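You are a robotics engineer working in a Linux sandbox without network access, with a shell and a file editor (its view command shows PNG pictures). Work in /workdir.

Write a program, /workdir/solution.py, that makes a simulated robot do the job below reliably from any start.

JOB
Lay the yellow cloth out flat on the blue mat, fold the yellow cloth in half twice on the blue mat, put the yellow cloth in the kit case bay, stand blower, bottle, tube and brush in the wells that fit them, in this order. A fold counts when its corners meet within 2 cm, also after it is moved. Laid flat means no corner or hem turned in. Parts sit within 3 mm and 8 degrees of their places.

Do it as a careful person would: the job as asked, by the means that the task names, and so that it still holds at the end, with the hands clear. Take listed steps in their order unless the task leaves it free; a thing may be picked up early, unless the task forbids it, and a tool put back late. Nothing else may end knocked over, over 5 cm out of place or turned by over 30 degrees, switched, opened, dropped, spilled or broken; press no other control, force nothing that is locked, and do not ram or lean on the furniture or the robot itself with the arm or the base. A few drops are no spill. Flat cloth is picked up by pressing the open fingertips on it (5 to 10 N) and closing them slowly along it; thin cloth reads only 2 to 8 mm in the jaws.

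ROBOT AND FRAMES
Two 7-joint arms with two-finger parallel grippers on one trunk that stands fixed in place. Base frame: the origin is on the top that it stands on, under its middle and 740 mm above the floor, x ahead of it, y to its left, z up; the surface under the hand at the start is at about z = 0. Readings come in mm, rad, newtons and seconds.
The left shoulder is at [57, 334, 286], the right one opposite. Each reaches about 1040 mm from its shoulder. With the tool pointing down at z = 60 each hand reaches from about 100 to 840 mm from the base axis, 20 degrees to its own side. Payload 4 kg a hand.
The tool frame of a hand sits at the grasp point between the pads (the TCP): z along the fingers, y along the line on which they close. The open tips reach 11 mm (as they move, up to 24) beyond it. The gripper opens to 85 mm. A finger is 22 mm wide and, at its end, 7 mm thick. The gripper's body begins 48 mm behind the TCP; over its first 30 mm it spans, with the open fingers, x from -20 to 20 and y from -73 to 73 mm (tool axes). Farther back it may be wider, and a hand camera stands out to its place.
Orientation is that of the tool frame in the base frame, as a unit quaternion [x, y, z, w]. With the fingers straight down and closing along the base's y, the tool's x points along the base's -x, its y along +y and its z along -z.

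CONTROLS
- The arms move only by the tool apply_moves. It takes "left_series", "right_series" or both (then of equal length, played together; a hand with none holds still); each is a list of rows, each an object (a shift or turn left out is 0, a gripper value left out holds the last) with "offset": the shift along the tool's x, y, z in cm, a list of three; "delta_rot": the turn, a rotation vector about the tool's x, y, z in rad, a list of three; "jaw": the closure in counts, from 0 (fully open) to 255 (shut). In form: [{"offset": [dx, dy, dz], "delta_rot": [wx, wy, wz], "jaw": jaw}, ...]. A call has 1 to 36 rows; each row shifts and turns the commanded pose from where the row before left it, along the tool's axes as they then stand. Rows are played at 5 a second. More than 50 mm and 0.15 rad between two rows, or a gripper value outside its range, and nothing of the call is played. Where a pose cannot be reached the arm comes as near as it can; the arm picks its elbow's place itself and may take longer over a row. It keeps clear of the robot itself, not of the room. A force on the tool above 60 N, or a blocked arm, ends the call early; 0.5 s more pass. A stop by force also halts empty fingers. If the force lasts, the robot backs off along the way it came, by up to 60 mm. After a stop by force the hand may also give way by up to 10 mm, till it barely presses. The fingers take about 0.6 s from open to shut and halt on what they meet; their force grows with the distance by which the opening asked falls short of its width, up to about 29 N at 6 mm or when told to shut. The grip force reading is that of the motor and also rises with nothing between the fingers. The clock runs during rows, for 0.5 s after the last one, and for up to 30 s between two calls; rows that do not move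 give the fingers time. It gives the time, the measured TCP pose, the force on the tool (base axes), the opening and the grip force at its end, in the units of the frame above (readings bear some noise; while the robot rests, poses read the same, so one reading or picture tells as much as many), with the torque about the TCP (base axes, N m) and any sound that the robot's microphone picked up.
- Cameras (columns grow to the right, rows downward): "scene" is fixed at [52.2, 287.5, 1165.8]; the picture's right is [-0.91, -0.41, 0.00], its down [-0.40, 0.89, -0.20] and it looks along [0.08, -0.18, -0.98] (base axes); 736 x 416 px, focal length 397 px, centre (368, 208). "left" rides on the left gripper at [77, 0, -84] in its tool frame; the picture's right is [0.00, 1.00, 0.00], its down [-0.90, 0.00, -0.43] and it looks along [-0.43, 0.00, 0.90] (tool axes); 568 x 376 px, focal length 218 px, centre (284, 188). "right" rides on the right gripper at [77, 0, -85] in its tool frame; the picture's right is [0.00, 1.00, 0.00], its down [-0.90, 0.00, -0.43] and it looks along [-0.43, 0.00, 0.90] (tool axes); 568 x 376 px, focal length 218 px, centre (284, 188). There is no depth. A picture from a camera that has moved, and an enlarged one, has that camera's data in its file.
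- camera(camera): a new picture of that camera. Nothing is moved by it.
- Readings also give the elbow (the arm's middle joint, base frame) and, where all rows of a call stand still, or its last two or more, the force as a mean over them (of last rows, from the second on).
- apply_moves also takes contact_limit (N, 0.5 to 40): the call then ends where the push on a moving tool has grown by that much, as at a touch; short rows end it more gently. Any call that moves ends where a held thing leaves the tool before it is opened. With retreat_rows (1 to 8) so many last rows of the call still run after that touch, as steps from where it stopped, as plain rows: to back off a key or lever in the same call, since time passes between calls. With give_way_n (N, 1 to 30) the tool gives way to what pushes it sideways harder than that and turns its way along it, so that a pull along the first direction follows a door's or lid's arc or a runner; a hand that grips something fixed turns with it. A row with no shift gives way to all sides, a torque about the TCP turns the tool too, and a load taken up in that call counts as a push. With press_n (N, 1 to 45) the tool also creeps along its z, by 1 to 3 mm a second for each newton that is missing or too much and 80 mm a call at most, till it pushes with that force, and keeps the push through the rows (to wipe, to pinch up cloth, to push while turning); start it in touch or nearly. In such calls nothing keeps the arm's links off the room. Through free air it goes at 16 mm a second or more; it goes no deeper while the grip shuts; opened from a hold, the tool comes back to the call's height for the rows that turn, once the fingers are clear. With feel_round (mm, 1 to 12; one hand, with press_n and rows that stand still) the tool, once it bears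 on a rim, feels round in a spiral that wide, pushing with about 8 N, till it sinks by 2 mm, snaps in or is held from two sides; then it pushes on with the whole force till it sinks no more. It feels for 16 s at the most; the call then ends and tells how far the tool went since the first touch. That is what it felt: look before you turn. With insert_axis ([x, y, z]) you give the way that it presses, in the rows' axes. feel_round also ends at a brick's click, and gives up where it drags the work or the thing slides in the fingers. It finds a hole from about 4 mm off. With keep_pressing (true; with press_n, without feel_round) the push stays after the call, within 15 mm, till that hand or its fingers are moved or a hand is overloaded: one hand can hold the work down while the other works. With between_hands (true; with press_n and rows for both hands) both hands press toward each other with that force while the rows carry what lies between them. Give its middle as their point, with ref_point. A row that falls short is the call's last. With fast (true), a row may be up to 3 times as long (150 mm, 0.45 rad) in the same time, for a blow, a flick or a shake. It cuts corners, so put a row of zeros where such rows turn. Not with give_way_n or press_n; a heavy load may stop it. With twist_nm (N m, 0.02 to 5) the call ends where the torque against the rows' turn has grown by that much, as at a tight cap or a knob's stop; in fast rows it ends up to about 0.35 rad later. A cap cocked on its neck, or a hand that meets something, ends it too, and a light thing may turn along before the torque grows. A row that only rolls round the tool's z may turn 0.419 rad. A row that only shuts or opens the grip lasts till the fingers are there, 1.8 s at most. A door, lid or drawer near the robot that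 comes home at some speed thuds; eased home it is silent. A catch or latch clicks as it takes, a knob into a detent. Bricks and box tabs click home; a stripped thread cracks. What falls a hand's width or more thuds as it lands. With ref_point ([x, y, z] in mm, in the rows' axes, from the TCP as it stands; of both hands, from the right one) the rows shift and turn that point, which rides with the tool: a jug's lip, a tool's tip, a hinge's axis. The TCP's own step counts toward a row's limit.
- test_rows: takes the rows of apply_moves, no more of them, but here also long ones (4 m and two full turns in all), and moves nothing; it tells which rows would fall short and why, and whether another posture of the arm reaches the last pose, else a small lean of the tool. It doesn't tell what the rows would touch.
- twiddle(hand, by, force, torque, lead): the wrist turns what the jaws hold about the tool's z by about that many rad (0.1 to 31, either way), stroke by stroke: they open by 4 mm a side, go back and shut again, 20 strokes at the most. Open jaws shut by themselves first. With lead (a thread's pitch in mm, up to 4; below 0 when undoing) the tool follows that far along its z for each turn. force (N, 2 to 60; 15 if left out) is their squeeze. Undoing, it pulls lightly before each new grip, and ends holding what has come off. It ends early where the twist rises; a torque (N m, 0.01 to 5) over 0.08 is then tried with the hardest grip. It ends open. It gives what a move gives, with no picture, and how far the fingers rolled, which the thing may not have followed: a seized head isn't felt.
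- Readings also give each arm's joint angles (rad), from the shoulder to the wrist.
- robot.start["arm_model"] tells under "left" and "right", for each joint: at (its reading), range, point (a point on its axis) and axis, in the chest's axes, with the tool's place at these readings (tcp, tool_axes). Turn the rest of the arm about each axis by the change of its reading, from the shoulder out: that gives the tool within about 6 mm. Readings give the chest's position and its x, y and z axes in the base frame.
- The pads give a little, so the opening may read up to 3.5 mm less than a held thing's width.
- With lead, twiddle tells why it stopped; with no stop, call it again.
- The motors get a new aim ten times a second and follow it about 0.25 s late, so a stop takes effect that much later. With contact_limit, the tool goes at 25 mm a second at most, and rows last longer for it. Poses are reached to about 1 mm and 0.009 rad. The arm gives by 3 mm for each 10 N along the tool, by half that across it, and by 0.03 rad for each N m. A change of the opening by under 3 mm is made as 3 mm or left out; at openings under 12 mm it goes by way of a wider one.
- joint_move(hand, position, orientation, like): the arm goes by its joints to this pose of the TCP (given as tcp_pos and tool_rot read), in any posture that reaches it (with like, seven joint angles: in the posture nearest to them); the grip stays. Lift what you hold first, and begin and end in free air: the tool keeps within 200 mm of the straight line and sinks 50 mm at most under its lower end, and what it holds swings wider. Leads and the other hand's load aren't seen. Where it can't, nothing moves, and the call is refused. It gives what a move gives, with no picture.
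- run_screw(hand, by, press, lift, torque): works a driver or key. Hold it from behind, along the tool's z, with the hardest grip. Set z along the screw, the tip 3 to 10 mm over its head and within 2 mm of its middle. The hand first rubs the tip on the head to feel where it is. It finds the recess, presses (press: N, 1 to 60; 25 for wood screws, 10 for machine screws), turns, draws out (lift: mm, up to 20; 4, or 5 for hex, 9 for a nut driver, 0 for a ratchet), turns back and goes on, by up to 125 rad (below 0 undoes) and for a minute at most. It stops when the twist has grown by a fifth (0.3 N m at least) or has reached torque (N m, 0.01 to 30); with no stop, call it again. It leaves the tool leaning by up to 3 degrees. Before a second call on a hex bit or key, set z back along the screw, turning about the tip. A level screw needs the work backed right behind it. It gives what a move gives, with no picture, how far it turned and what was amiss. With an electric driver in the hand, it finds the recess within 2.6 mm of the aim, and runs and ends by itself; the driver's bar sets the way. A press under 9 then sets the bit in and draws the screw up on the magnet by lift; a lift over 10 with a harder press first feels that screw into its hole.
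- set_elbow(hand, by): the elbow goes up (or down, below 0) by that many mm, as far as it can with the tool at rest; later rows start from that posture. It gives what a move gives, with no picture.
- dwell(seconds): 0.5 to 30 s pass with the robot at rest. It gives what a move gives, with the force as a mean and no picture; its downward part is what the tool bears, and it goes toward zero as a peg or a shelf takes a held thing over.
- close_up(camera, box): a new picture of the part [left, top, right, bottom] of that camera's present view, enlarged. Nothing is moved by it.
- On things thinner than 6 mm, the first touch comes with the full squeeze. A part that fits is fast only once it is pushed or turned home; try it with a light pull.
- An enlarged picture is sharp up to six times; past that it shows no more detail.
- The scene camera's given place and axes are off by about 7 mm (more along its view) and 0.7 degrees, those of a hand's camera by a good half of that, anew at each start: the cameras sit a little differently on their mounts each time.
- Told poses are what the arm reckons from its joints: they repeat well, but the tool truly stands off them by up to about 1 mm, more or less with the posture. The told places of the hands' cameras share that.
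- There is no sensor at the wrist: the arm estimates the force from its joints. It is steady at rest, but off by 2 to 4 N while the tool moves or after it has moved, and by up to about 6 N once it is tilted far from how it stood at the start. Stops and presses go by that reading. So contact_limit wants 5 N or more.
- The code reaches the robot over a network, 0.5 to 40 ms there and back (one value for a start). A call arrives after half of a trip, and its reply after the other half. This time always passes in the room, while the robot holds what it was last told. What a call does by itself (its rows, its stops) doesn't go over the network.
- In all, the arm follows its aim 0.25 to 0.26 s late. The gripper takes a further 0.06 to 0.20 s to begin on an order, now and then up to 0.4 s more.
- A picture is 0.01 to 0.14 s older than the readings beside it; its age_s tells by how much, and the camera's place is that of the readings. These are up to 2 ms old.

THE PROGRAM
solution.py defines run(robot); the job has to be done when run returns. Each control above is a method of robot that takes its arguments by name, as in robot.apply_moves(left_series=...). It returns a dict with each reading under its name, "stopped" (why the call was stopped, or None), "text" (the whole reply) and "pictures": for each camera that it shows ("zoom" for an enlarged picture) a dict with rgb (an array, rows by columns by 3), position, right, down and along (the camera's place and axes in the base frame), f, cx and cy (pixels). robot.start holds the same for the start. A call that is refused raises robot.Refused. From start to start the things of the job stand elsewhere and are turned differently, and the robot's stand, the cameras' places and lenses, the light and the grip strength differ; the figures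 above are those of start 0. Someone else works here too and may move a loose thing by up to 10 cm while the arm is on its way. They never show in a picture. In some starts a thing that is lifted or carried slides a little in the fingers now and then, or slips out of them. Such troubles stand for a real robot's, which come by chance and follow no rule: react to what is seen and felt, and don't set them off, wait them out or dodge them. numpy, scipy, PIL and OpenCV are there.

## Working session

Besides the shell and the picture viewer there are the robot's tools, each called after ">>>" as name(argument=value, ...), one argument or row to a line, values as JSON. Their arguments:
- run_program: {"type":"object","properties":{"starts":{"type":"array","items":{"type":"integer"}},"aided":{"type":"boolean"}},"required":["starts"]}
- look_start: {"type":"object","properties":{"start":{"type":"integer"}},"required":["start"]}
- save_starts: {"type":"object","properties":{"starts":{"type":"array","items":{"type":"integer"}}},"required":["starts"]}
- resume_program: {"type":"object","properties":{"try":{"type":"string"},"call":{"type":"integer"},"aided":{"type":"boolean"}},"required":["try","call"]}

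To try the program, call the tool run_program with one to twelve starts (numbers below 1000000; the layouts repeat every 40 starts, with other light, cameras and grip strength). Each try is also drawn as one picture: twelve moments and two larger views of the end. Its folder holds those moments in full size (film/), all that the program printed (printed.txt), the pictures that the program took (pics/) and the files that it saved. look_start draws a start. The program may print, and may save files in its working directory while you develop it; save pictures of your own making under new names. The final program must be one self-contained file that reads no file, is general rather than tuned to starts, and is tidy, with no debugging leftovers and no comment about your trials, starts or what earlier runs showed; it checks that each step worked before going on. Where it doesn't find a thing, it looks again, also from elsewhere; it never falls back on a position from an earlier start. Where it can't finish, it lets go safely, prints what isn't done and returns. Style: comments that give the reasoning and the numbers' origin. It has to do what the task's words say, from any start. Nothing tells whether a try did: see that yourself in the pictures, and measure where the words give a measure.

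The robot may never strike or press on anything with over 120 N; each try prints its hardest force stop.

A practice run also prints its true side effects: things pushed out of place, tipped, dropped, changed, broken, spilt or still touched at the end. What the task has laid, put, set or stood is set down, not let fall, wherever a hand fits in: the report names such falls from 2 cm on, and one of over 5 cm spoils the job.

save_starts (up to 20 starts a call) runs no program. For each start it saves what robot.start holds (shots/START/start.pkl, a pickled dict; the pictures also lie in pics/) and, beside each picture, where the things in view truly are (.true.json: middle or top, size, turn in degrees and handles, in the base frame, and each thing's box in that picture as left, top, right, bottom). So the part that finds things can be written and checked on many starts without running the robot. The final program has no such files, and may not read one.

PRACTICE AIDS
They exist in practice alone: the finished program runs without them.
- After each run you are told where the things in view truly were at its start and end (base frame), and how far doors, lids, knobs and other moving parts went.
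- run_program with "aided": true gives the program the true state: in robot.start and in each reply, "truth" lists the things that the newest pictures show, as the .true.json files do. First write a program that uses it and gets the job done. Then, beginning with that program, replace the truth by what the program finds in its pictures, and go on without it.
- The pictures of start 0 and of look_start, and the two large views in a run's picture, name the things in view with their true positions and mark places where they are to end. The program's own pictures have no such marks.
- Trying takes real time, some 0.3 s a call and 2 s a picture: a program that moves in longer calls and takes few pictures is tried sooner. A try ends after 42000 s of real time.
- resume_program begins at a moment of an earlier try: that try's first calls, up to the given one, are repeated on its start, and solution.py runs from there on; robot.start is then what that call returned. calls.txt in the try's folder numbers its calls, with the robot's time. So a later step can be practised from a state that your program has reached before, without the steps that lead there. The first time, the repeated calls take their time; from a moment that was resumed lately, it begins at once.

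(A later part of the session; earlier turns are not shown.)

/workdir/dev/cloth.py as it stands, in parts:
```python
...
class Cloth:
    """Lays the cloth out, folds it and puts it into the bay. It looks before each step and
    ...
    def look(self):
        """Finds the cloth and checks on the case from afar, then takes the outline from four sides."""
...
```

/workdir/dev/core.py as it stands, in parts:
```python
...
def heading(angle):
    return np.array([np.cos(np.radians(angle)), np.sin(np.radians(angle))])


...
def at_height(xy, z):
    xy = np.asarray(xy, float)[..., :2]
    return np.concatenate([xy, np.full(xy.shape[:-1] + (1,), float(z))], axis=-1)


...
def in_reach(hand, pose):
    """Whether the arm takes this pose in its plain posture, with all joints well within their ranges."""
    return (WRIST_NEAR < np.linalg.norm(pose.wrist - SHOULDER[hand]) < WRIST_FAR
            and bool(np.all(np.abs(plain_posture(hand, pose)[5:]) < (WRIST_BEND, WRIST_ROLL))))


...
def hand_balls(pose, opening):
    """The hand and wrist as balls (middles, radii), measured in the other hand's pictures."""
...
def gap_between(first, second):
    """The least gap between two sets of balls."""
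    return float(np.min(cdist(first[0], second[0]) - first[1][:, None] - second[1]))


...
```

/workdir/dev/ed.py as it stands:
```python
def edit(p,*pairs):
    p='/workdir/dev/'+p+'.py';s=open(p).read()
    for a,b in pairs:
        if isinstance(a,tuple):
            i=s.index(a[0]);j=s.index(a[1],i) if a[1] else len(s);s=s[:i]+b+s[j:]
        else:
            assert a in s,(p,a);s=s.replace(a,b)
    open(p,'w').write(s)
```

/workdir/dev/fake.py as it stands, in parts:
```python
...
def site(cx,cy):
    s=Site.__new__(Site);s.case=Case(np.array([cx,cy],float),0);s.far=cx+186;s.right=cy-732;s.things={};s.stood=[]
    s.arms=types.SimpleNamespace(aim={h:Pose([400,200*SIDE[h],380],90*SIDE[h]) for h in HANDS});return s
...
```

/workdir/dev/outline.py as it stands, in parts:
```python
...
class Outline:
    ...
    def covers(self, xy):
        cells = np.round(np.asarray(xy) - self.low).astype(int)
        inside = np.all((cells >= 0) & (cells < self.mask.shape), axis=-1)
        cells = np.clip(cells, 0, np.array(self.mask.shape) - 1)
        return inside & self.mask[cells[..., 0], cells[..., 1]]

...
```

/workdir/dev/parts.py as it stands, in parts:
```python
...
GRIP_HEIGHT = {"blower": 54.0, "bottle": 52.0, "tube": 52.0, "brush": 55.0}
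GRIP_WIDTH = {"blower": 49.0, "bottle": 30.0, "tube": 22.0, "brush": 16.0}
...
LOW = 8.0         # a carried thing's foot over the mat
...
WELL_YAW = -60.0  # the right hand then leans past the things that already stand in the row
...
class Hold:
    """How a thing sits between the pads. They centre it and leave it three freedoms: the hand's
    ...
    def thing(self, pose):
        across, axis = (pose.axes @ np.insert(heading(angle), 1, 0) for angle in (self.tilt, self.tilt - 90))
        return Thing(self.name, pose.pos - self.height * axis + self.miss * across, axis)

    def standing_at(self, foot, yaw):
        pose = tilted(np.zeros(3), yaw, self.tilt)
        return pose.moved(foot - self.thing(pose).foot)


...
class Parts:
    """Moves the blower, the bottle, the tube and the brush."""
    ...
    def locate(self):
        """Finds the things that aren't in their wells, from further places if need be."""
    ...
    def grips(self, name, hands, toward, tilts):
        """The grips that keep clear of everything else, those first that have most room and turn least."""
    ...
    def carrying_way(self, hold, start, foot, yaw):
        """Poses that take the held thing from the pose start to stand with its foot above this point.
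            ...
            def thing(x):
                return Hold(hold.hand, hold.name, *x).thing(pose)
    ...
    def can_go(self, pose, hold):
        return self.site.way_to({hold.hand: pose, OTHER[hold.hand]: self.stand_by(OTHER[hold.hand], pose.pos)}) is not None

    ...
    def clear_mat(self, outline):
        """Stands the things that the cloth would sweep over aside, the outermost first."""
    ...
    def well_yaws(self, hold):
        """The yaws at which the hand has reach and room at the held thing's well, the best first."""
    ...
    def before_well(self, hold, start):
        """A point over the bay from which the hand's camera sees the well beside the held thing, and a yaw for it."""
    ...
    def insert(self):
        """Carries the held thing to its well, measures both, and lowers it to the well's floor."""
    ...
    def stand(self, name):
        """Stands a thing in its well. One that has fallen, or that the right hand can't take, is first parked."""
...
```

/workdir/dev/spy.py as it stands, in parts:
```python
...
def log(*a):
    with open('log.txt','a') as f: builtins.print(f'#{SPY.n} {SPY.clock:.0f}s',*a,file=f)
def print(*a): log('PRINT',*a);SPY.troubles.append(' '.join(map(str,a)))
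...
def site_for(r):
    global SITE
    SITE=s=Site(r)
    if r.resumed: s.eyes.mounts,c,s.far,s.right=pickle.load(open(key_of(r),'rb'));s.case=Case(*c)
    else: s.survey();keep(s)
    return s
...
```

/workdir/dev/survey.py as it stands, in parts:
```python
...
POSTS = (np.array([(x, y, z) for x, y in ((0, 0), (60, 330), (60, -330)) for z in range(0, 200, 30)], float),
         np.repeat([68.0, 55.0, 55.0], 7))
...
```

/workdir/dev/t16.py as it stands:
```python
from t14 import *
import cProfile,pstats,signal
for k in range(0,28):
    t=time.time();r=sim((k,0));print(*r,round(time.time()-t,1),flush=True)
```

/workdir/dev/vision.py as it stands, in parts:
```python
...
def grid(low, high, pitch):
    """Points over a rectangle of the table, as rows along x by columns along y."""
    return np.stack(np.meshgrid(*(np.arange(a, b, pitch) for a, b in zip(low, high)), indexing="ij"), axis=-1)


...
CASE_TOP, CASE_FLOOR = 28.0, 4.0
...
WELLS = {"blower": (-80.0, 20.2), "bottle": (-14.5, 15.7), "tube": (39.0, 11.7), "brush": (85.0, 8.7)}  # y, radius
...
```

```bash
cd /workdir/dev; python3 - <<'E'
from ed import edit
edit('parts',
(("    def well_yaws(self, hold):","    def can_go(self"),'''    def before_well(self, hold):
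        """A point over the bay from which the hand's camera sees the well beside the held thing, and the yaw
        at which the hand has most room from there down into the well. None if it has no reach or room."""
        case, options = self.site.case, []
        well = case.well(hold.name)
        for yaw, way in itertools.product(WELL_YAW + np.arange(-28, 29, 7), (0, -20, -40)):
            point = at_height(well + 60 * heading(case.turn + way), 45)
            feet = (point, (point + at_height(well, 45)) / 2, at_height(well, 45), at_height(well, 25), at_height(well, CASE_FLOOR))
            poses = [hold.standing_at(foot, yaw) for foot in feet]
            if in_reach(hold.hand, poses[0]) and in_reach(hold.hand, poses[-1]):
                room = min(gap_between(hand_balls(pose, GRIP_WIDTH[hold.name] + 14), balls)
                           for pose in poses for balls in self.site.others(hold.name))
                if room > 4:
                    options.append((abs(yaw - WELL_YAW) / 7 - way / 20 - min(room, 12), point, yaw))
        return min(options, key=lambda option: option[0])[1:] if options else None

    def well_grip(self, name):
        """A grip with which the right hand can take a standing thing to its well; None if there is none."""
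        for tilt in (30,) if name == "blower" else (14, 20, 26, 31):
            place = self.before_well(Hold("right", name, tilt, GRIP_HEIGHT[name], 0))
            for pose, hold in self.grips(name, ["right"], WELL_YAW, [tilt])[:2] if place else ():
                if self.carrying_way(hold, pose, *place) and self.can_go(pose, hold):
                    return pose, hold
        return None

'''),
("grip = self.well_grip(name)","grip = self.well_grip(name) if self.site.things[name].upright else None"),
("self.before_well(self.hold, self.arms.aim[hand])","self.before_well(self.hold)"),
('''            angles = itertools.product(range(0, 360, 15), (30, 40) if name == "blower" else tilts)''','''            angles = itertools.product(range(0, 360, 15), [tilt for tilt in tilts if tilt >= 30 or name != "blower"])'''),
('''            for via in vias if z > foot[2] - 1 and (thing.upright or all(map(free, rise[2:]))) else ():''',
'''            ends = [hold.standing_at(at_height(last, z), yaw)] + ([] if thing.upright else rise[2:])
            for via in vias if z > foot[2] - 1 and all(map(free, ends)) else ():'''),
("for z in (LOW, 40, 95, 135):","for z in (LOW, 45, 95, 135):"))
edit('survey',('''        gaps = [np.min(walls - radii), gap_between(balls, POSTS)]
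        return min(gaps + [gap_between(balls, thing.balls) for name, thing in self.things.items() if name != but])
''','''        return min(np.min(walls - radii), *(gap_between(balls, other) for other in self.others(but)))
'''),('''    def clearance(self''','''    def others(self, but):
        return [POSTS] + [thing.balls for name, thing in self.things.items() if name != but]

    def clearance(self'''))
E
OMP_NUM_THREADS=1 timeout 200 python3 t16.py | cut -c1-250 | tr -d "',"
```

```text
0 0 FAILWELL brush [tur blr bor brr 30 14 20 re brr re brr re brr] {blower: [233.0 280.0] bottle: [233.0 346.0] tube: [233.0 399.0] brush: [330.0 -134.0]} 345.0 360.0 12.6
1 0 FAILWELL brush [bol brr blr 30 14 20 re brr re brr re brr] {blower: [233.0 280.0] bottle: [233.0 346.0] tube: [233.0 399.0] brush: [426.0 -134.0]} 345.0 360.0 11.7
2 0 ok [blr brl tul 30 14 re tul 14 14] 0.1 0.6
3 0 FAILWELL tube [brr bor blr 30 14 re tur re tur re tur] {blower: [233.0 280.0] bottle: [233.0 346.0] tube: [330.0 -134.0] brush: [336.0 -277.0]} 345.0 360.0 6.1
4 0 FAILWELL tube [tur bor brr re bll 30 14 re tur re tur re tur] {blower: [233.0 280.0] bottle: [233.0 346.0] tube: [330.0 -134.0] brush: [464.0 -277.0]} 345.0 360.0 9.4
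5 0 ok [bor brr blr 30 14 14 14] 0.2 0.7
6 0 FAILWELL tube [bor bll tur re bll 30 14 re tur re tur re tur] {blower: [233.0 280.0] bottle: [233.0 346.0] tube: [458.0 -134.0] brush: [290.0 -248.0]} 345.0 360.0 8.1
7 0 ok [bor brl tul re bll 30 14 re tul 14 14] 0.1 0.7
8 0 ok [blr brr tul bor 30 14 re tul 14 14] 0.1 0.7
9 0 FAILWELL brush [brr bll re bll 30 14 20 re brr re brr re brr] {blower: [233.0 280.0] bottle: [233.0 346.0] tube: [233.0 399.0] brush: [410.0 -134.0]} 345.0 360.0 10.2
10 0 FAILWELL tube [brr bor tur re bll 30 20 re tur re tur re tur] {blower: [233.0 280.0] bottle: [233.0 346.0] tube: [362.0 -134.0] brush: [320.0 -277.0]} 345.0 360.0 8.8
11 0 ok [bll brr tur bol re bll 30 re bol 14 14 14] 0.1 0.8
12 0 ok [bor brl 30 14 14 re brl 14] 0.1 0.6
13 0 FAILWELL tube [brr tur bor 30 14 re tur re tur re tur] {blower: [233.0 280.0] bottle: [233.0 346.0] tube: [330.0 -134.0] brush: [432.0 -277.0]} 345.0 360.0 8.8
14 0 FAILWELL brush [bor brr blr 30 14 20 re brr re brr re brr] {blower: [233.0 280.0] bottle: [233.0 346.0] tube: [233.0 399.0] brush: [330.0 -134.0]} 345.0 360.0 12.2
15 0 FAILWELL brush [brl tur blr 30 re bol 14 14 re brr re brr re brr] {blower: [233.0 230.0] bottle: [233.0 296.0] tube: [233.0 349.0] brush: [330.0 -184.0]} 345.0 310.0 10.7
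16 0 FAILWELL tube [brr tur blr 30 20 re tur re tur re tur] {blower: [233.0 280.0] bottle: [233.0 346.0] tube: [458.0 -134.0] brush: [368.0 -277.0]} 345.0 360.0 8.8
17 0 FAILWELL tube [tur bor brr 30 14 re tur re tur re tur] {blower: [233.0 280.0] bottle: [233.0 346.0] tube: [394.0 -134.0] brush: [256.0 -277.0]} 345.0 360.0 9.6
18 0 FAILWELL tube [bor brr re bll 30 14 re tur re tur re tur] {blower: [183.0 280.0] bottle: [183.0 346.0] tube: [330.0 -134.0] brush: [432.0 -277.0]} 295.0 360.0 9.5
19 0 FAILWELL tube [blr tur 30 re bol 14 re tur re tur re tur] {blower: [233.0 280.0] bottle: [233.0 346.0] tube: [458.0 -134.0] brush: [298.0 -253.0]} 345.0 360.0 8.4
20 0 FAILWELL tube [blr 30 re bol 14 re tur re tur re tur] {blower: [233.0 280.0] bottle: [233.0 346.0] tube: [346.0 -134.0] brush: [266.0 -268.0]} 345.0 360.0 9.6
21 0 ok [brl tur blr bor 30 14 14 14] 0.2 0.8
22 0 FAILWELL tube [brr bor tur 30 14 re tur re tur re tur] {blower: [233.0 280.0] bottle: [233.0 346.0] tube: [426.0 -134.0] brush: [400.0 -277.0]} 345.0 360.0 8.7
23 0 FAILWELL brush [tur brr 30 14 20 re brr re brr re brr] {blower: [233.0 280.0] bottle: [233.0 346.0] tube: [233.0 399.0] brush: [378.0 -134.0]} 345.0 360.0 11.2
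24 0 FAILPARK [bor brr tur x x x x x x] {blower: [369.0 -62.0] bottle: [336.0 -277.0] tube: [480.0 -277.0] brush: [416.0 -277.0]} 345.0 360.0 6.1
25 0 FAILWELL tube [brr blr 40 14 re tur re tur re tur] {blower: [233.0 280.0] bottle: [233.0 346.0] tube: [346.0 -134.0] brush: [288.0 -277.0]} 345.0 360.0 9.9
26 0 FAILWELL tube [tur bll re bll 30 14 re tur re tur re tur] {blower: [233.0 280.0] bottle: [233.0 346.0] tube: [330.0 -134.0] brush: [404.0 -241.0]} 345.0 360.0 9.8Traceback (most recent call last):
  File "<stdin>", line 2, in <module>
  File "/workdir/dev/ed.py", line 5, in edit
    i=s.index(a[0]);j=s.index(a[1],i) if a[1] else len(s);s=s[:i]+b+s[j:]
                      ~~~~~~~^^^^^^^^
ValueError: substring not found
```

```bash
cd /workdir/dev; python3 - <<'E' && OMP_NUM_THREADS=1 timeout 500 python3 t14.py 4 6 | cut -c1-250 | tr -d "',"
from ed import edit
edit('parts',
(("    def well_yaws(self, hold):","    def insert(self"),'''    def before_well(self, hold):
        """A point over the bay from which the hand's camera sees the well beside the held thing, and the yaw
        at which the hand has most room from there down into the well. None if it has no reach or room."""
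        case, options = self.site.case, []
        well = case.well(hold.name)
        for yaw, way in itertools.product(WELL_YAW + np.arange(-28, 29, 7), (0, -20, -40)):
            point = at_height(well + 60 * heading(case.turn + way), 45)
            feet = (point, (point + at_height(well, 45)) / 2, at_height(well, 45), at_height(well, 25), at_height(well, CASE_FLOOR))
            poses = [hold.standing_at(foot, yaw) for foot in feet]
            if in_reach(hold.hand, poses[0]) and in_reach(hold.hand, poses[-1]):
                room = min(gap_between(hand_balls(pose, GRIP_WIDTH[hold.name] + 14), balls)
                           for pose in poses for balls in self.site.others(hold.name))
                if room > 4:
                    options.append((abs(yaw - WELL_YAW) / 7 - way / 20 - min(room, 12), point, yaw))
        return min(options, key=lambda option: option[0])[1:] if options else None

    def well_grip(self, name):
        """A grip with which the right hand can take a standing thing to its well; None if there is none."""
        for tilt in (30, 36) if name == "blower" else (14, 20, 26, 31):
            place = self.before_well(Hold("right", name, tilt, GRIP_HEIGHT[name], 0))
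            for pose, hold in self.grips(name, ["right"], WELL_YAW, [tilt])[:2] if place else ():
                if self.carrying_way(hold, pose, *place) and self.can_go(pose, hold):
                    return pose, hold
        return None

'''),
("grip = self.well_grip(name)","grip = self.well_grip(name) if self.site.things[name].upright else None"),
("self.before_well(self.hold, self.arms.aim[hand])","self.before_well(self.hold)"),
('''            angles = itertools.product(range(0, 360, 15), (30, 40) if name == "blower" else tilts)''','''            angles = itertools.product(range(0, 360, 15), [tilt for tilt in tilts if tilt >= 30 or name != "blower"])'''),
('''            for via in vias if z > foot[2] - 1 and (thing.upright or all(map(free, rise[2:]))) else ():''',
'''            ends = [hold.standing_at(at_height(last, z), yaw)] + ([] if thing.upright else rise[2:])
            for via in vias if z > foot[2] - 1 and all(map(free, ends)) else ():'''),
("for z in (LOW, 40, 95, 135):","for z in (LOW, 45, 95, 135):"),
("in_the_way.sort(key=lambda thing: thing.foot[1])",'in_the_way.sort(key=lambda thing: (thing.name != "blower", thing.foot[1]))'),
("aside, the outermost first.","aside: first the blower, which needs most room."))
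edit('survey',('''        gaps = [np.min(walls - radii), gap_between(balls, POSTS)]
        return min(gaps + [gap_between(balls, thing.balls) for name, thing in self.things.items() if name != but])
''','''        return min(np.min(walls - radii), *(gap_between(balls, other) for other in self.others(but)))
'''),('''    def clearance(self''','''    def others(self, but):
        return [POSTS] + [thing.balls for name, thing in self.things.items() if name != but]

    def clearance(self'''))
edit('t14',("key=lambda t:t.foot[1])","key=lambda t:(t.name!='blower',t.foot[1]))"),("[r for r in R if r[2].startswith('FAIL') or r[2]=='ok' and ('x' in r[3] or 're' in r[3])]","[r for r in R if r[2].startswith('FAIL')]"),
("    for r in [r","    print('repark',sum(r[3].count('re') for r in R if r[2]=='ok'),'x',sum(r[3].count('x') for r in R if r[2]=='ok'))\n    for r in [r"))
E
```

```text
112 112 0 0.3
repark 60 x 0
```

```bash
cd /workdir; cat > dev/e17.py <<'E'
@guarded
def run(r):
    s=site_for(r);c=Cloth(s);p=Parts(s)
    o=c.look();p.clear_mat(o);log('CLEARED')
    spots=grid(o.line.min(axis=0),o.line.max(axis=0)+20,20.0).reshape(-1,2);m=at_height(spots[o.covers(spots)],20)
    old=s.others;s.others=lambda but:old(but)+[(m,np.full(len(m),20.))]
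    p.locate()
    for n in WELLS: p.stand(n)
E
./mk core vision survey outline hang cloth parts spy e17
```

```text
(no output)
```

>>> run_program(
  starts=[0,2,4,8,14,15,18,24],
  aided=true,
)

```text
start 0: the program ran to its end; ended at 203 s after 223 calls; force stops 0; side effects: none; picture: runs/024_start0/film.png
truly, at the start (base frame, mm): yellow cloth middle [319.0, 46.0, 21.0], its own corners [[385.0, -47.0, 1.0], [312.0, 16.0, 10.0], [334.0, 154.0, 1.0], [312.0, -10.0, 38.0]], 19% lying open; blue mat top [235.0, 60.0, 0.0], turned 90.0 degrees; kit case bay top [377.0, 360.0, 4.0], turned 90.0 degrees; air blower middle [400.0, -134.0, 58.0], turned 28.0 degrees; lens fluid bottle middle [97.0, -131.0, 40.0], turned -44.0 degrees; swab tube middle [237.0, -161.0, 40.0], turned 1.0 degrees; lens brush middle [224.0, -102.0, 37.0], turned 115.0 degrees; kit case middle [345.0, 360.0, 14.0], turned 90.0 degrees
truly, at the end (base frame, mm): yellow cloth middle [319.0, 46.0, 21.0], its own corners [[385.0, -47.0, 1.0], [312.0, 16.0, 10.0], [334.0, 154.0, 1.0], [312.0, -10.0, 38.0]], 19% lying open; blue mat top [235.0, 60.0, 0.0], turned 90.0 degrees; kit case bay top [377.0, 360.0, 4.0], turned 90.0 degrees; air blower middle [234.0, 281.0, 62.0], turned -2.0 degrees; swab tube middle [286.0, -278.0, 40.0], turned 1.0 degrees; lens brush middle [334.0, -278.0, 37.0], turned 145.0 degrees
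truly, parts that move: brown shipping box lid flap turns from 90 (shut) to 0 (open) degrees: 0 at the start, 0 to 0 on the way, 0 at the end; brown shipping box lid turns from 90 (shut) to 0 (open) degrees: 0 at the start, 0 to 0 on the way, 0 at the end; brown shipping box right lid wing turns from 90 (shut) to 0 (open) degrees: 0 at the start, 0 to 0 on the way, 0 at the end; brown shipping box left lid wing turns from 90 (shut) to 0 (open) degrees: 0 at the start, 0 to 0 on the way, 0 at the end
Trouble("the bottle couldn't be stood in its well") 203s stages  troubles 6

start 2: the program ran to its end; ended at 193 s after 227 calls; force stops 0; side effects: none; picture: runs/024_start2/film.png
truly, at the start (base frame, mm): yellow cloth middle [273.0, 1.0, 21.0], its own corners [[309.0, -126.0, 13.0], [248.0, -37.0, 10.0], [297.0, 45.0, 7.0], [269.0, -45.0, 60.0]], 20% lying open; blue mat top [185.0, 10.0, 0.0], turned 90.0 degrees; kit case bay top [327.0, 310.0, 4.0], turned 90.0 degrees; air blower middle [396.0, -251.0, 58.0], turned -44.0 degrees; lens fluid bottle middle [412.0, -384.0, 40.0], turned 19.0 degrees; swab tube middle [46.0, -131.0, 40.0], turned -120.0 degrees; lens brush middle [201.0, -206.0, 37.0], turned 86.0 degrees; kit case middle [295.0, 310.0, 14.0], turned 90.0 degrees
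truly, at the end (base frame, mm): yellow cloth middle [273.0, 1.0, 21.0], its own corners [[309.0, -126.0, 13.0], [248.0, -37.0, 10.0], [297.0, 45.0, 7.0], [269.0, -45.0, 60.0]], 20% lying open; blue mat top [185.0, 10.0, 0.0], turned 90.0 degrees; kit case bay top [327.0, 310.0, 4.0], turned 90.0 degrees; air blower middle [183.0, 231.0, 62.0], turned -44.0 degrees; lens fluid bottle middle [182.0, 297.0, 44.0], turned 19.0 degrees; swab tube middle [192.0, -326.0, 40.0], turned -59.0 degrees; lens brush middle [255.0, -328.0, 37.0], turned 169.0 degrees
truly, parts that move: brown shipping box lid flap turns from 90 (shut) to 0 (open) degrees: 0 at the start, 0 to 0 on the way, 0 at the end; brown shipping box lid turns from 90 (shut) to 0 (open) degrees: 0 at the start, 0 to 0 on the way, 0 at the end; brown shipping box right lid wing turns from 90 (shut) to 0 (open) degrees: 0 at the start, 0 to 0 on the way, 0 at the end; brown shipping box left lid wing turns from 90 (shut) to 0 (open) degrees: 0 at the start, 0 to 0 on the way, 0 at the end
Trouble("the bottle couldn't be stood in its well") 192s stages  troubles 6

start 4: the program ran to its end; ended at 204 s after 238 calls; force stops 0; side effects: none; picture: runs/024_start4/film.png
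truly, at the start (base frame, mm): yellow cloth middle [285.0, 27.0, 18.0], its own corners [[267.0, -112.0, 1.0], [261.0, 0.0, 1.0], [373.0, 108.0, 1.0], [237.0, 2.0, 38.0]], 22% lying open; blue mat top [235.0, 60.0, 0.0], turned 90.0 degrees; kit case bay top [377.0, 360.0, 4.0], turned 90.0 degrees; air blower middle [192.0, -271.0, 58.0], turned -70.0 degrees; lens fluid bottle middle [250.0, -170.0, 40.0], turned -110.0 degrees; swab tube middle [285.0, -221.0, 40.0], turned -170.0 degrees; lens brush middle [298.0, -118.0, 37.0], turned 76.0 degrees; kit case middle [345.0, 360.0, 14.0], turned 90.0 degrees
truly, at the end (base frame, mm): yellow cloth middle [285.0, 27.0, 18.0], its own corners [[267.0, -112.0, 1.0], [261.0, 0.0, 1.0], [373.0, 108.0, 1.0], [237.0, 2.0, 38.0]], 22% lying open; blue mat top [235.0, 60.0, 0.0], turned 90.0 degrees; kit case bay top [377.0, 361.0, 4.0], turned 90.0 degrees; air blower middle [234.0, 281.0, 62.0], turned -69.0 degrees; lens fluid bottle middle [234.0, 347.0, 44.0], turned -126.0 degrees; swab tube middle [305.0, -276.0, 40.0], turned -169.0 degrees; lens brush middle [464.0, -270.0, 37.0], turned 77.0 degrees
truly, parts that move: brown shipping box lid flap turns from 90 (shut) to 0 (open) degrees: 0 at the start, 0 to 0 on the way, 0 at the end; brown shipping box lid turns from 90 (shut) to 0 (open) degrees: 0 at the start, 0 to 0 on the way, 0 at the end; brown shipping box right lid wing turns from 90 (shut) to 0 (open) degrees: 0 at the start, 0 to 0 on the way, 0 at the end; brown shipping box left lid wing turns from 90 (shut) to 0 (open) degrees: 0 at the start, 0 to 0 on the way, 0 at the end
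Trouble("the bottle couldn't be stood in its well") 204s stages  troubles 7

start 8: the program ran to its end; ended at 219 s after 244 calls; force stops 0; side effects: none; picture: runs/024_start8/film.png
truly, at the start (base frame, mm): yellow cloth middle [318.0, -51.0, 19.0], its own corners [[386.0, -146.0, 16.0], [318.0, -59.0, 1.0], [273.0, 98.0, 1.0], [288.0, -78.0, 9.0]], 21% lying open; blue mat top [235.0, -40.0, 0.0], turned 90.0 degrees; kit case bay top [377.0, 260.0, 4.0], turned 90.0 degrees; air blower middle [402.0, -325.0, 58.0], turned -111.0 degrees; lens fluid bottle middle [351.0, -184.0, 40.0], turned -45.0 degrees; swab tube middle [226.0, -263.0, 40.0], turned 89.0 degrees; lens brush middle [249.0, -305.0, 37.0], turned 94.0 degrees; kit case middle [345.0, 260.0, 14.0], turned 90.0 degrees
truly, at the end (base frame, mm): yellow cloth middle [318.0, -51.0, 19.0], its own corners [[386.0, -146.0, 16.0], [318.0, -59.0, 1.0], [273.0, 98.0, 1.0], [288.0, -78.0, 9.0]], 21% lying open; blue mat top [235.0, -40.0, 0.0], turned 90.0 degrees; kit case bay top [377.0, 260.0, 4.0], turned 90.0 degrees; air blower middle [233.0, 181.0, 62.0], turned -51.0 degrees; lens fluid bottle middle [234.0, 247.0, 44.0], turned -15.0 degrees; swab tube middle [238.0, -377.0, 40.0], turned 179.0 degrees; lens brush middle [304.0, -376.0, 37.0], turned 94.0 degrees
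truly, parts that move: brown shipping box lid flap turns from 90 (shut) to 0 (open) degrees: 0 at the start, 0 to 0 on the way, 0 at the end; brown shipping box lid turns from 90 (shut) to 0 (open) degrees: 0 at the start, 0 to 0 on the way, 0 at the end; brown shipping box right lid wing turns from 90 (shut) to 0 (open) degrees: 0 at the start, 0 to 0 on the way, 0 at the end; brown shipping box left lid wing turns from 90 (shut) to 0 (open) degrees: 0 at the start, 0 to 0 on the way, 0 at the end
Trouble("the bottle couldn't be stood in its well") 218s stages  troubles 6

start 14: the program ran to its end; ended at 182 s after 210 calls; force stops 0; side effects: none; picture: runs/024_start14/film.png
truly, at the start (base frame, mm): yellow cloth middle [241.0, 30.0, 20.0], its own corners [[245.0, -88.0, 1.0], [227.0, 0.0, 11.0], [276.0, 157.0, 1.0], [225.0, 10.0, 47.0]], 19% lying open; blue mat top [235.0, 60.0, 0.0], turned 90.0 degrees; kit case bay top [377.0, 360.0, 4.0], turned 90.0 degrees; air blower middle [390.0, -135.0, 58.0], turned 34.0 degrees; lens fluid bottle middle [441.0, -220.0, 40.0], turned 33.0 degrees; swab tube middle [324.0, -277.0, 40.0], turned 137.0 degrees; lens brush middle [232.0, -165.0, 37.0], turned 56.0 degrees; kit case middle [345.0, 360.0, 14.0], turned 90.0 degrees
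truly, at the end (base frame, mm): yellow cloth middle [241.0, 30.0, 20.0], its own corners [[245.0, -88.0, 1.0], [227.0, 0.0, 11.0], [276.0, 157.0, 1.0], [225.0, 10.0, 47.0]], 19% lying open; blue mat top [235.0, 60.0, 0.0], turned 90.0 degrees; kit case bay top [377.0, 360.0, 4.0], turned 90.0 degrees; air blower middle [234.0, 280.0, 62.0], turned 33.0 degrees; lens fluid bottle middle [234.0, 347.0, 44.0], turned 42.0 degrees; swab tube middle [324.0, -277.0, 40.0], turned 137.0 degrees; lens brush middle [256.0, -276.0, 37.0], turned 56.0 degrees
truly, parts that move: brown shipping box lid flap turns from 90 (shut) to 0 (open) degrees: 0 at the start, 0 to 0 on the way, 0 at the end; brown shipping box lid turns from 90 (shut) to 0 (open) degrees: 0 at the start, 0 to 0 on the way, 0 at the end; brown shipping box right lid wing turns from 90 (shut) to 0 (open) degrees: 0 at the start, 0 to 0 on the way, 0 at the end; brown shipping box left lid wing turns from 90 (shut) to 0 (open) degrees: 0 at the start, 0 to 0 on the way, 0 at the end
Trouble("the bottle couldn't be stood in its well") 182s stages  troubles 6

start 15: the program ran to its end; ended at 131 s after 172 calls; force stops 0; side effects: none; picture: runs/024_start15/film.png
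truly, at the start (base frame, mm): yellow cloth middle [261.0, 12.0, 18.0], its own corners [[320.0, -97.0, 1.0], [251.0, -15.0, 4.0], [283.0, 103.0, 1.0], [332.0, 10.0, 26.0]], 21% lying open; blue mat top [235.0, 10.0, 0.0], turned 90.0 degrees; kit case bay top [377.0, 310.0, 4.0], turned 90.0 degrees; air blower middle [366.0, -163.0, 58.0], turned -156.0 degrees; lens fluid bottle middle [155.0, -372.0, 40.0], turned -91.0 degrees; swab tube middle [341.0, -233.0, 40.0], turned -153.0 degrees; lens brush middle [176.0, -283.0, 37.0], turned 96.0 degrees; kit case middle [345.0, 310.0, 14.0], turned 90.0 degrees
truly, at the end (base frame, mm): yellow cloth middle [261.0, 12.0, 18.0], its own corners [[320.0, -97.0, 1.0], [251.0, -15.0, 4.0], [283.0, 103.0, 1.0], [332.0, 10.0, 26.0]], 21% lying open; blue mat top [235.0, 10.0, 0.0], turned 90.0 degrees; kit case bay top [377.0, 310.0, 4.0], turned 90.0 degrees; air blower middle [385.0, -329.0, 58.0], turned -156.0 degrees; lens fluid bottle middle [155.0, -372.0, 40.0], turned -91.0 degrees; swab tube middle [480.0, -325.0, 40.0], turned -152.0 degrees; lens brush middle [305.0, -319.0, 8.0], turned 115.0 degrees
truly, parts that move: brown shipping box lid flap turns from 90 (shut) to 0 (open) degrees: 0 at the start, 0 to 0 on the way, 0 at the end; brown shipping box lid turns from 90 (shut) to 0 (open) degrees: 0 at the start, 0 to 0 on the way, 0 at the end; brown shipping box right lid wing turns from 90 (shut) to 0 (open) degrees: 0 at the start, 0 to 0 on the way, 0 at the end; brown shipping box left lid wing turns from 90 (shut) to 0 (open) degrees: 0 at the start, 0 to 0 on the way, 0 at the end
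Trouble("the mat couldn't be cleared for the cloth") 131s stages  troubles 6

start 18: the program ran to its end; ended at 156 s after 136 calls; force stops 0; side effects: none; picture: runs/024_start18/film.png
truly, at the start (base frame, mm): yellow cloth middle [199.0, 33.0, 16.0], its own corners [[263.0, -73.0, 18.0], [191.0, -13.0, 6.0], [246.0, 148.0, 3.0], [133.0, -23.0, 1.0]], 27% lying open; blue mat top [185.0, 60.0, 0.0], turned 90.0 degrees; kit case bay top [327.0, 360.0, 4.0], turned 90.0 degrees; air blower middle [220.0, -304.0, 58.0], turned -134.0 degrees; lens fluid bottle middle [309.0, -195.0, 40.0], turned 100.0 degrees; swab tube middle [293.0, -273.0, 40.0], turned 168.0 degrees; lens brush middle [365.0, -194.0, 37.0], turned 74.0 degrees; kit case middle [295.0, 360.0, 14.0], turned 90.0 degrees
truly, at the end (base frame, mm): yellow cloth middle [199.0, 33.0, 16.0], its own corners [[263.0, -73.0, 18.0], [191.0, -13.0, 6.0], [246.0, 148.0, 3.0], [133.0, -23.0, 1.0]], 27% lying open; kit case bay top [327.0, 360.0, 4.0], turned 90.0 degrees; air blower middle [184.0, 280.0, 62.0], turned -134.0 degrees; lens fluid bottle middle [162.0, 366.0, 42.0], turned 38.0 degrees; swab tube middle [293.0, -273.0, 40.0], turned 168.0 degrees; lens brush middle [433.0, -275.0, 37.0], turned 104.0 degrees; kit case middle [295.0, 360.0, 14.0], turned 90.0 degrees; brown shipping box right lid wing middle [159.0, 741.0, 2.0], turned to 0.0 degrees (shut 90.0, open 0.0); brown shipping box lid middle [265.0, 744.0, 2.0], turned to 0.0 degrees (shut 90.0, open 0.0); brown shipping box left lid wing middle [371.0, 741.0, 2.0], turned to 0.0 degrees (shut 90.0, open 0.0)
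truly, parts that move: brown shipping box lid flap turns from 90 (shut) to 0 (open) degrees: 0 at the start, 0 to 0 on the way, 0 at the end; brown shipping box lid turns from 90 (shut) to 0 (open) degrees: 0 at the start, 0 to 0 on the way, 0 at the end; brown shipping box right lid wing turns from 90 (shut) to 0 (open) degrees: 0 at the start, 0 to 0 on the way, 0 at the end; brown shipping box left lid wing turns from 90 (shut) to 0 (open) degrees: 0 at the start, 0 to 0 on the way, 0 at the end
Trouble('a move ended early: right hand out of reach, approached as far as the arm can: row 8 (row 8: the arm would meet the other arm; short by 8.0 m 156s stages  troubles 1

start 24: the program ran to its end; ended at 137 s after 184 calls; force stops 0; side effects: none; picture: runs/024_start24/film.png
truly, at the start (base frame, mm): yellow cloth middle [247.0, 79.0, 18.0], its own corners [[251.0, -68.0, 1.0], [216.0, 31.0, 10.0], [311.0, 156.0, 1.0], [206.0, 88.0, 19.0]], 22% lying open; blue mat top [235.0, 60.0, 0.0], turned 90.0 degrees; kit case bay top [377.0, 360.0, 4.0], turned 90.0 degrees; air blower middle [369.0, -62.0, 58.0], turned -93.0 degrees; lens fluid bottle middle [335.0, -170.0, 40.0], turned -61.0 degrees; swab tube middle [443.0, -147.0, 40.0], turned 16.0 degrees; lens brush middle [232.0, -169.0, 37.0], turned 89.0 degrees; kit case middle [345.0, 360.0, 14.0], turned 90.0 degrees
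truly, at the end (base frame, mm): yellow cloth middle [247.0, 79.0, 18.0], its own corners [[251.0, -68.0, 1.0], [216.0, 31.0, 10.0], [311.0, 156.0, 1.0], [206.0, 88.0, 19.0]], 22% lying open; blue mat top [235.0, 60.0, 0.0], turned 90.0 degrees; kit case bay top [377.0, 360.0, 4.0], turned 90.0 degrees; air blower middle [432.0, -278.0, 58.0], turned -180.0 degrees; lens fluid bottle middle [336.0, -278.0, 40.0], turned -58.0 degrees; swab tube middle [485.0, -114.0, 12.0], turned -75.0 degrees; lens brush middle [272.0, -278.0, 37.0], turned 89.0 degrees
truly, parts that move: brown shipping box lid flap turns from 90 (shut) to 0 (open) degrees: 0 at the start, 0 to 0 on the way, 0 at the end; brown shipping box lid turns from 90 (shut) to 0 (open) degrees: 0 at the start, 0 to 0 on the way, 0 at the end; brown shipping box right lid wing turns from 90 (shut) to 0 (open) degrees: 0 at the start, 0 to 0 on the way, 0 at the end; brown shipping box left lid wing turns from 90 (shut) to 0 (open) degrees: 0 at the start, 0 to 0 on the way, 0 at the end
Trouble("the mat couldn't be cleared for the cloth") 136s stages  troubles 7
```

```bash
cd /workdir; cat > pl <<'E'
#!/bin/bash
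# pl RUN_start [from-pattern] [width]
sed -n "/${2:-.}/,\$p" /workdir/runs/$1/log.txt | grep -vE "look o|locate|unwind" | tr -d "'" | sed 's/PRINT Trying again/T/' | cut -c1-${3:-130}
E
chmod +x pl; ./pl 024_start2 CLEARED | head -32; echo; ./pl 024_start15 | tail -n +8 | head -14;  echo; ./pl 024_start24 | tail -n +8| head -24
```

```text
#93 93s CLEARED
#109 100s pick blower right -60 30 [-0.2,0.4,0.0] 0.96 err[0.6,0.1,0.0]
#111 105s grip 44.8 8.6
#115 116s well blower [0.2,0.1] true [0.4,0.8]
#117 116s hold [30.0,54.0,0.0] 0.65 -> [29.5,56.5,0.9] 0.7 true err[-0.2,-0.0,1.5]
#119 118s above err[0.4,0.8,1.0]
#120 120s entered [-0.7,0.3,19.1] [0,-1,0]
#121 122s seated [-0.5,0.8,5.2] [-1,-3,5]
#124 126s stands blower [-0.9,0.4,0.0] 0.95 err[-0.5,0.2,0.0]
#128 130s pick bottle right -60 14 [-0.8,0.8,0.0] 0.77 err[-0.1,0.8,0.0]
#130 135s grip 29.2 31.6
#134 148s well bottle [-0.1,0.9] true [0.2,1.7]
#136 148s hold [14.0,52.0,0.0] 0.33 -> [1.0,52.0,5.5] 0.34 true err[-0.1,0.4,-0.4]tilt1
#138 150s above err[0.2,0.2,-1.0]tilt1
#139 151s entered [-1.0,0.4,20.1] [0,-1,0]
#140 153s seated [-1.7,0.6,3.9] [1,-1,2]
#143 157s stands bottle [-1.5,0.8,0.0] 0.18 err[-0.3,1.0,0.0]
#143 157s T: the bottle doesnt stand in its well
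#163 167s T: no way was found to move the bottle
#183 174s T: no way was found to move the bottle
#194 179s T: no way was found to move the bottle
#205 184s T: no way was found to move the bottle
#216 188s T: no way was found to move the bottle
#227 192s Traceback (most recent call last):
  File "solution.py", line 2144, in run
    try: f(r);end=ok
         ~^^^
  File "solution.py", line 2158, in run
    for n in WELLS: p.stand(n)
                    ~~~~~~~^^^
  File "solution.py", line 2056, in stand
    raise Trouble(f"the {name} couldnt be stood in its well")

#79 84s stands brush [0.8,2.8,0.0] 0.09 err[-16.2,-6.1,29.0]tilt90
#79 84s T: the brush doesnt stand where it was set down
#96 93s pick tube right -90 15 [0.4,-1.7,0.0] 0.94 err[0.5,-1.8,0.0]
#98 98s grip 23.2 26.1
#102 102s hold [15.0,52.0,-0.0] 0.62 -> [14.0,57.7,-1.8] 0.68 true err[0.7,-1.2,0.7]
#107 108s stands tube [0.6,1.9,0.0] 0.95 err[0.6,-1.1,0.0]
#107 108s T: no way was found to move the brush
#120 113s T: no way was found to move the brush
#133 118s T: no way was found to move the brush
#146 122s T: no way was found to move the brush
#159 126s T: no way was found to move the brush
#172 131s Traceback (most recent call last):
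  File "solution.py", line 2144, in run
    try: f(r);end=ok

#77 59s hold [15.0,52.0,-0.0] 0.69 -> [14.5,56.0,-1.0] 0.76 true err[1.0,-0.5,0.7]
#82 66s stands bottle [0.6,-0.4,0.0] 0.92 err[0.6,-0.3,0.0]
#86 69s pick brush right -45 15 [0.8,0.4,0.0] 0.8 err[0.4,-0.3,0.0]
#88 73s grip 16.1 26.0
#92 77s hold [15.0,55.0,0.0] 0.61 -> [15.0,57.0,0.3] 0.64 true err[1.0,0.2,1.0]
#97 83s stands brush [0.2,-0.6,0.0] 0.82 err[0.2,-0.5,0.0]
#97 83s T: no way was found to move the tube
#115 93s pick blower right -62 -38 [-0.4,-0.7,0.0] 0.88 err[0.5,-0.2,-0.5]tilt83
#117 97s grip 44.4 8.3
#121 104s hold [-37.6,42.0,0.0] 0.52 -> [-40.1,43.0,0.5] 0.55 true err[-0.2,0.2,0.5]tilt1
#126 110s stands blower [0.0,1.3,0.0] 0.94 err[0.0,1.3,0.0]
#126 110s T: no way was found to move the tube
#142 121s T: no way was found to move the tube
#156 126s T: no way was found to move the tube
#170 131s T: no way was found to move the tube
#184 136s Traceback (most recent call last):
  File "solution.py", line 2144, in run
    try: f(r);end=ok
         ~^^^
  File "solution.py", line 2154, in run
    o=c.look();p.clear_mat(o);log(CLEARED)
               ~~~~~~~~~~~^^^
  File "solution.py", line 1978, in clear_mat
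    raise Trouble("the mat couldnt be cleared for the cloth")
```

```bash
cd /workdir; ./pl 024_start15 | sed -n 1,8p; echo; ./pl 024_start24 | sed -n 1,7p; grep locate runs/024_start24/log.txt | sed -n 1,2p | tr -d "'" | cut -c1-260; echo; ./pl 024_start18 CLEARED 220 | sed -n 8,22p; echo;  ./pl 024_start0 "pick bottle right -60" 200 | head -12; sed -n 40,66p dev/vision.py; sed -n 342,430p dev/vision.py
```

```text
#50 41s pick blower right -240 30 [0.4,1.9,0.0] 0.96 err[1.2,1.2,0.0]
#52 46s grip 44.8 6.9
#56 52s hold [30.0,54.0,-0.0] 0.56 -> [30.5,56.8,1.0] 0.58 true err[-0.9,1.0,0.6]
#61 58s stands blower [1.7,-0.8,0.0] 0.96 err[0.7,0.3,0.0]
#67 68s pick brush left 0 30 [0.0,1.5,0.0] 0.79 err[0.4,1.2,0.0]
#69 73s grip 15.7 26.6
#74 77s hold [30.0,55.0,-0.0] 0.53 -> [45.5,54.8,-2.0] 0.62 true err[-0.2,0.6,-0.8]
#79 84s stands brush [0.8,2.8,0.0] 0.09 err[-16.2,-6.1,29.0]tilt90

#50 36s pick blower right -90 30 [-0.6,-0.8,0.0] 0.97 err[0.3,0.1,0.0]
#52 40s grip 44.9 9.1
#53 42s    ! [stopped in row 9 (right hand): the held thing left the tool; the commanded pose is now the measured one]
#53 42s T: a move ended early: stopped in row 9 (right hand): the held thing left the tool; the commanded pose is now the measured
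#53 42s PRINT While setting a thing aside: the blower isnt in the hand
#71 51s pick bottle right -90 15 [0.4,0.8,0.0] 0.9 err[0.1,0.3,0.0]
#73 56s grip 29.5 28.0
#46 32s locate {blower: ([370,-61,0], True, 0.8, err[0.8,0.8,0.0]), bottle: ([335,-171,0], True, 0.7, err[-0.4,-0.9,0.0]), tube: ([444,-146,0], True, 0.88, err[0.6,0.8,0.0]), brush: ([231,-170,0], True, 0.79, err[-0.5,-0.7,0.0])}
#67 47s locate {blower: ([420,-139,19], False, 0.76, err[0.7,0.1,-0.5]tilt83), bottle: ([335,-171,0], True, 0.7, err[-0.3,-0.5,0.0]), tube: ([561,-99,11], False, 0.88, err[36.4,8.2,-1.0]tilt89), brush: ([232,-170,0], True, 0.8, err[-0.4,-0.6,0.0])}

#112 118s well blower [0.1,0.7] true [0.6,1.9]
#114 118s hold [30.0,54.0,0.0] 0.61 -> [29.0,57.0,1.0] 0.69 true err[0.2,0.9,1.4]
#116 120s above err[-0.4,0.9,-1.0]tilt1
#117 122s entered [0.3,0.3,19.3] [0,1,-1]
#118 124s seated [0.2,0.7,2.7] [0,1,0]
#121 128s stands blower [0.2,-0.4,0.0] 0.95 err[-0.2,1.5,0.0]
#125 132s pick bottle right -30 14 [0.8,0.9,0.0] 0.79 err[1.1,1.1,0.0]
#127 137s grip 29.4 18.1
#131 149s well bottle [-0.7,0.8] true [0.1,2.7]
#133 149s hold [14.0,52.0,-0.0] 0.21 -> [-6.2,56.0,2.2] 0.31 true err[0.1,-0.1,-0.2]
#134 150s    ! [right hand out of reach, approached as far as the arm can: row 5 (row 5: the arm would meet the other arm; short by 6.0 mm and 0.035 rad)]
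#134 150s T: a move ended early: right hand out of reach, approached as far as the arm can: row 5 (row 5: the arm would meet the other arm; short by 6.0 mm and 0.035 rad)
#136 156s    ! [right hand out of reach, approached as far as the arm can: row 8 (row 8: the arm would meet the other arm; short by 8.0 mm and 0.0 rad)]
#136 156s Traceback (most recent call last):
  File "solution.py", line 2050, in stand

#142 149s pick bottle right -60 14 [0.9,0.0,0.0] 0.86 err[1.3,-1.4,0.0]
#144 153s grip 29.9 27.8
#148 165s well bottle [-0.2,0.3] true [0.2,0.2]
#150 165s hold [14.0,52.0,0.0] 0.35 -> [14.5,52.5,1.2] 0.38 true err[0.9,-0.8,0.8]
#152 167s above err[1.2,-0.3,-1.0]
#153 169s entered [0.1,0.6,20.2] [0,1,0]
#154 170s seated [0.1,0.6,4.7] [-1,1,2]
#157 174s stands bottle [-0.6,0.9,0.0] 0.41 err[-0.4,-0.4,0.0]
#157 174s T: the bottle doesnt stand in its well
#168 181s T: no way was found to move the bottle
#179 186s T: no way was found to move the bottle
#190 190s T: no way was found to move the bottle
    def rgb(self):
        return cv2.GaussianBlur(self.picture["rgb"].astype(np.float32), (0, 0), 0.6)

    @cached_property
    def whiteness(self):
        """The weakest channel: high on white and pale grey alone, low on all colours and on black."""
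        return self.rgb.min(axis=2)

    @cached_property
    def colours(self):
        """Masks by hue, which holds under any light. The mat's own brightness parts pale from dark."""
        hue, saturation, value = cv2.split(cv2.cvtColor(self.rgb / 255, cv2.COLOR_RGB2HSV))
        lit = value > 0.07
        blue = (hue > 190) & (hue < 250) & (saturation > 0.27) & lit
        level = np.median(value[blue]) if blue.sum() > 200 else 0.55
        blue &= value > 0.3 * level
        return {"blue": blue,
                "cap": blue & (hue > np.median(hue[blue]) + 6) if blue.any() else blue,
                "yellow": (hue > 35) & (hue < 80) & (saturation > 0.33) & lit,
                "deep yellow": (hue > 35) & (hue < 70) & (saturation > 0.53) & lit,  # leaves out cardboard
                "red": ((hue > 335) | (hue < 11)) & (saturation > 0.45) & lit,
                "orange": (hue > 5) & (hue < 34) & (saturation > 0.5) & lit,
                "green": (hue > 110) & (hue < 185) & (saturation > 0.4) & lit,
                "pale": (saturation < 0.27) & (value > 0.45 * level),
                "dark": ~blue & (value < 0.7 * level) & ((saturation < 0.45) | (value < 0.15))}


def agreement(view, thing):
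    """How well the thing, drawn into the view, covers its colours and no more: up to 1."""
    cones, outlines = SHAPES[thing.name], view.project(thing.rims) - 0.5
    eye = (view.position - thing.foot) @ thing.axis
    far_first = sorted(range(len(cones)), key=lambda i: -abs((cones[i][0] + cones[i][2]) / 2 - eye))
    rim = int(np.clip(3.0 * view.f / np.linalg.norm(thing.point(40) - view.position), 2, 12))  # 3 mm
    low = np.maximum(outlines.min(axis=(0, 1)).astype(int) - rim, 0)
    high = np.minimum(outlines.max(axis=(0, 1)).astype(int) + rim + 2, view.size)
    if np.any(high - low < 2 * rim + 2):
        return 0.0
    drawn = np.zeros((high - low)[::-1], np.uint8)
    colours = list(dict.fromkeys(cone[4] for cone in cones))
    for i in far_first:
        hull = cv2.convexHull(np.round((outlines[i] - low) * 16).astype(np.int32))
        cv2.fillConvexPoly(drawn, hull, 1 + colours.index(cones[i][4]), shift=4)
    window = np.s_[low[1]:high[1], low[0]:high[0]]
    score = 0.0
    for label, colour in enumerate(colours, 1):
        mask, part = view.colours[colour][window], drawn == label
        around = (cv2.dilate(part.astype(np.uint8), np.ones((2 * rim + 1,) * 2, np.uint8)) > 0) & (drawn == 0)
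        spill = mask[around].mean() if around.any() and colour != "dark" else 0.0  # fingers and shadows are dark too
        if colour == "green" and np.sum(mask & part) > 0.15 * part.sum():  # the tube wears a white label
            mask = mask | view.colours["pale"][window]
        score += np.sum(mask & part) - spill * part.sum()
    area = cv2.contourArea(cv2.convexHull(outlines.reshape(-1, 2).astype(np.float32)))
    return score / max(np.count_nonzero(drawn), 0.7 * area, 1.0)


def refine(views, make, start, steps, rounds=5, result=None):
    """Climbs from start, with steps that halve each round, to the x whose thing make(x) the views
    agree with best. Returns that thing, or result(x), and the agreement."""
    def score(x):
        thing = make(x)
        return sum(agreement(view, thing) for view in views) / len(views)
    x, best = np.array(start, float), score(np.array(start, float))
    for halving in range(rounds):
        moves = np.vstack([np.diag(steps), -np.diag(steps)]) / 2 ** halving
        for _ in range(8):
            scores = [score(x + move) for move in moves]
            if max(scores) <= best:
                break
            x, best = x + moves[np.argmax(scores)], max(scores)
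    return (result or make)(x), best


def candidates(view, name, low, high):
    """Places inside the rectangle at which the view has a patch of the thing's telling colours."""
    marks = {"blower": [("red", 42)], "bottle": [("pale", 35), ("cap", 72)],
             "tube": [("green", 30), ("pale", 76)], "brush": [("orange", 28)]}[name]
    places = []
    for colour, z in marks:
        inside = np.zeros(view.size[::-1], np.uint8)
        rectangle = grid(low, np.add(high, 1), 20.0).reshape(-1, 2)
        seen = rectangle[view.shows(at_height(rectangle, z))]
        if len(seen) < 3:
            continue
        cv2.fillConvexPoly(inside, cv2.convexHull(view.project(at_height(seen, z)).astype(np.int32)), 1)
        _, _, stats, middles = cv2.connectedComponentsWithStats(view.colours[colour] * inside)
        spots = view.on_plane(middles[1:] + 0.5, z)
        depth = (at_height(spots, z) - view.position) @ view.axes[:, 2]
        areas = stats[1:, cv2.CC_STAT_AREA] * (depth / view.f) ** 2  # mm2
        places += [spots[i] for i in np.argsort(-areas) if 40 < areas[i] < 9000][:4]
    return places


def find_thing(views, name, low, high):
    """The thing, standing or fallen, inside the rectangle, and how well the two best views agree with it."""
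    def rated(thing):
        scores = sorted(agreement(view, thing) for view in views if view.shows(thing.point(40)))
        return (float(np.mean(scores[-2:])) if scores else 0.0), thing

    def best_of(trials, make, steps):
        results = []
        for x in sorted(trials, key=lambda x: -rated(make(x))[0])[:3]:
            showing = [view for view in views if view.shows(make(x).point(40))]
            if showing:
                results.append(rated(refine(showing, make, x, steps, rounds=4)[0]))
        return max(results, key=lambda result: result[0], default=(0.0, None))

    places = [place for view in views for place in candidates(view, name, low, high)]
    score, thing = best_of(places, lambda x: standing(name, x), [6.0, 6.0])
    if score < 0.7:
        trials = [(*place, pointing) for place in places for pointing in range(0, 360, 45)]
        fallen = best_of(trials, lambda x: lying(name, x[:2], x[2]), [10.0, 10.0, 20.0])
        if fallen[0] > score + 0.05:
            score, thing = fallen
    return thing, score
```

```bash
cd /workdir; ls runs/024_start2/hold* runs/024_start15/hold* runs/024_start0/hold*| tr '\n' ' '; ls runs/024_start2/pics | grep -E "^1(3[0-9]|4[0-3])" | grep png | tr '\n' ' '; python3 - <<'E'
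import cv2,numpy as np,glob
a=[cv2.imread(f) for f in('runs/024_start2/hold117.jpg','runs/024_start2/hold136.jpg','runs/024_start15/hold074.jpg','runs/024_start15/hold102.jpg')]
cv2.imwrite('pics/a.png',cv2.resize(np.vstack([np.hstack(a[:2]),np.hstack(a[2:])]),None,fx=.8,fy=.8,interpolation=cv2.INTER_AREA))
E
```

```text
runs/024_start0/hold057.jpg runs/024_start0/hold072.jpg runs/024_start0/hold087.jpg runs/024_start0/hold102.jpg runs/024_start0/hold131.jpg runs/024_start0/hold150.jpg runs/024_start15/hold056.jpg runs/024_start15/hold074.jpg runs/024_start15/hold102.jpg runs/024_start2/hold056.jpg runs/024_start2/hold072.jpg runs/024_start2/hold088.jpg runs/024_start2/hold117.jpg runs/024_start2/hold136.jpg 133_zoom.png 134_zoom.png 135_right.png 137_scene.png 143_zoom.png 
```

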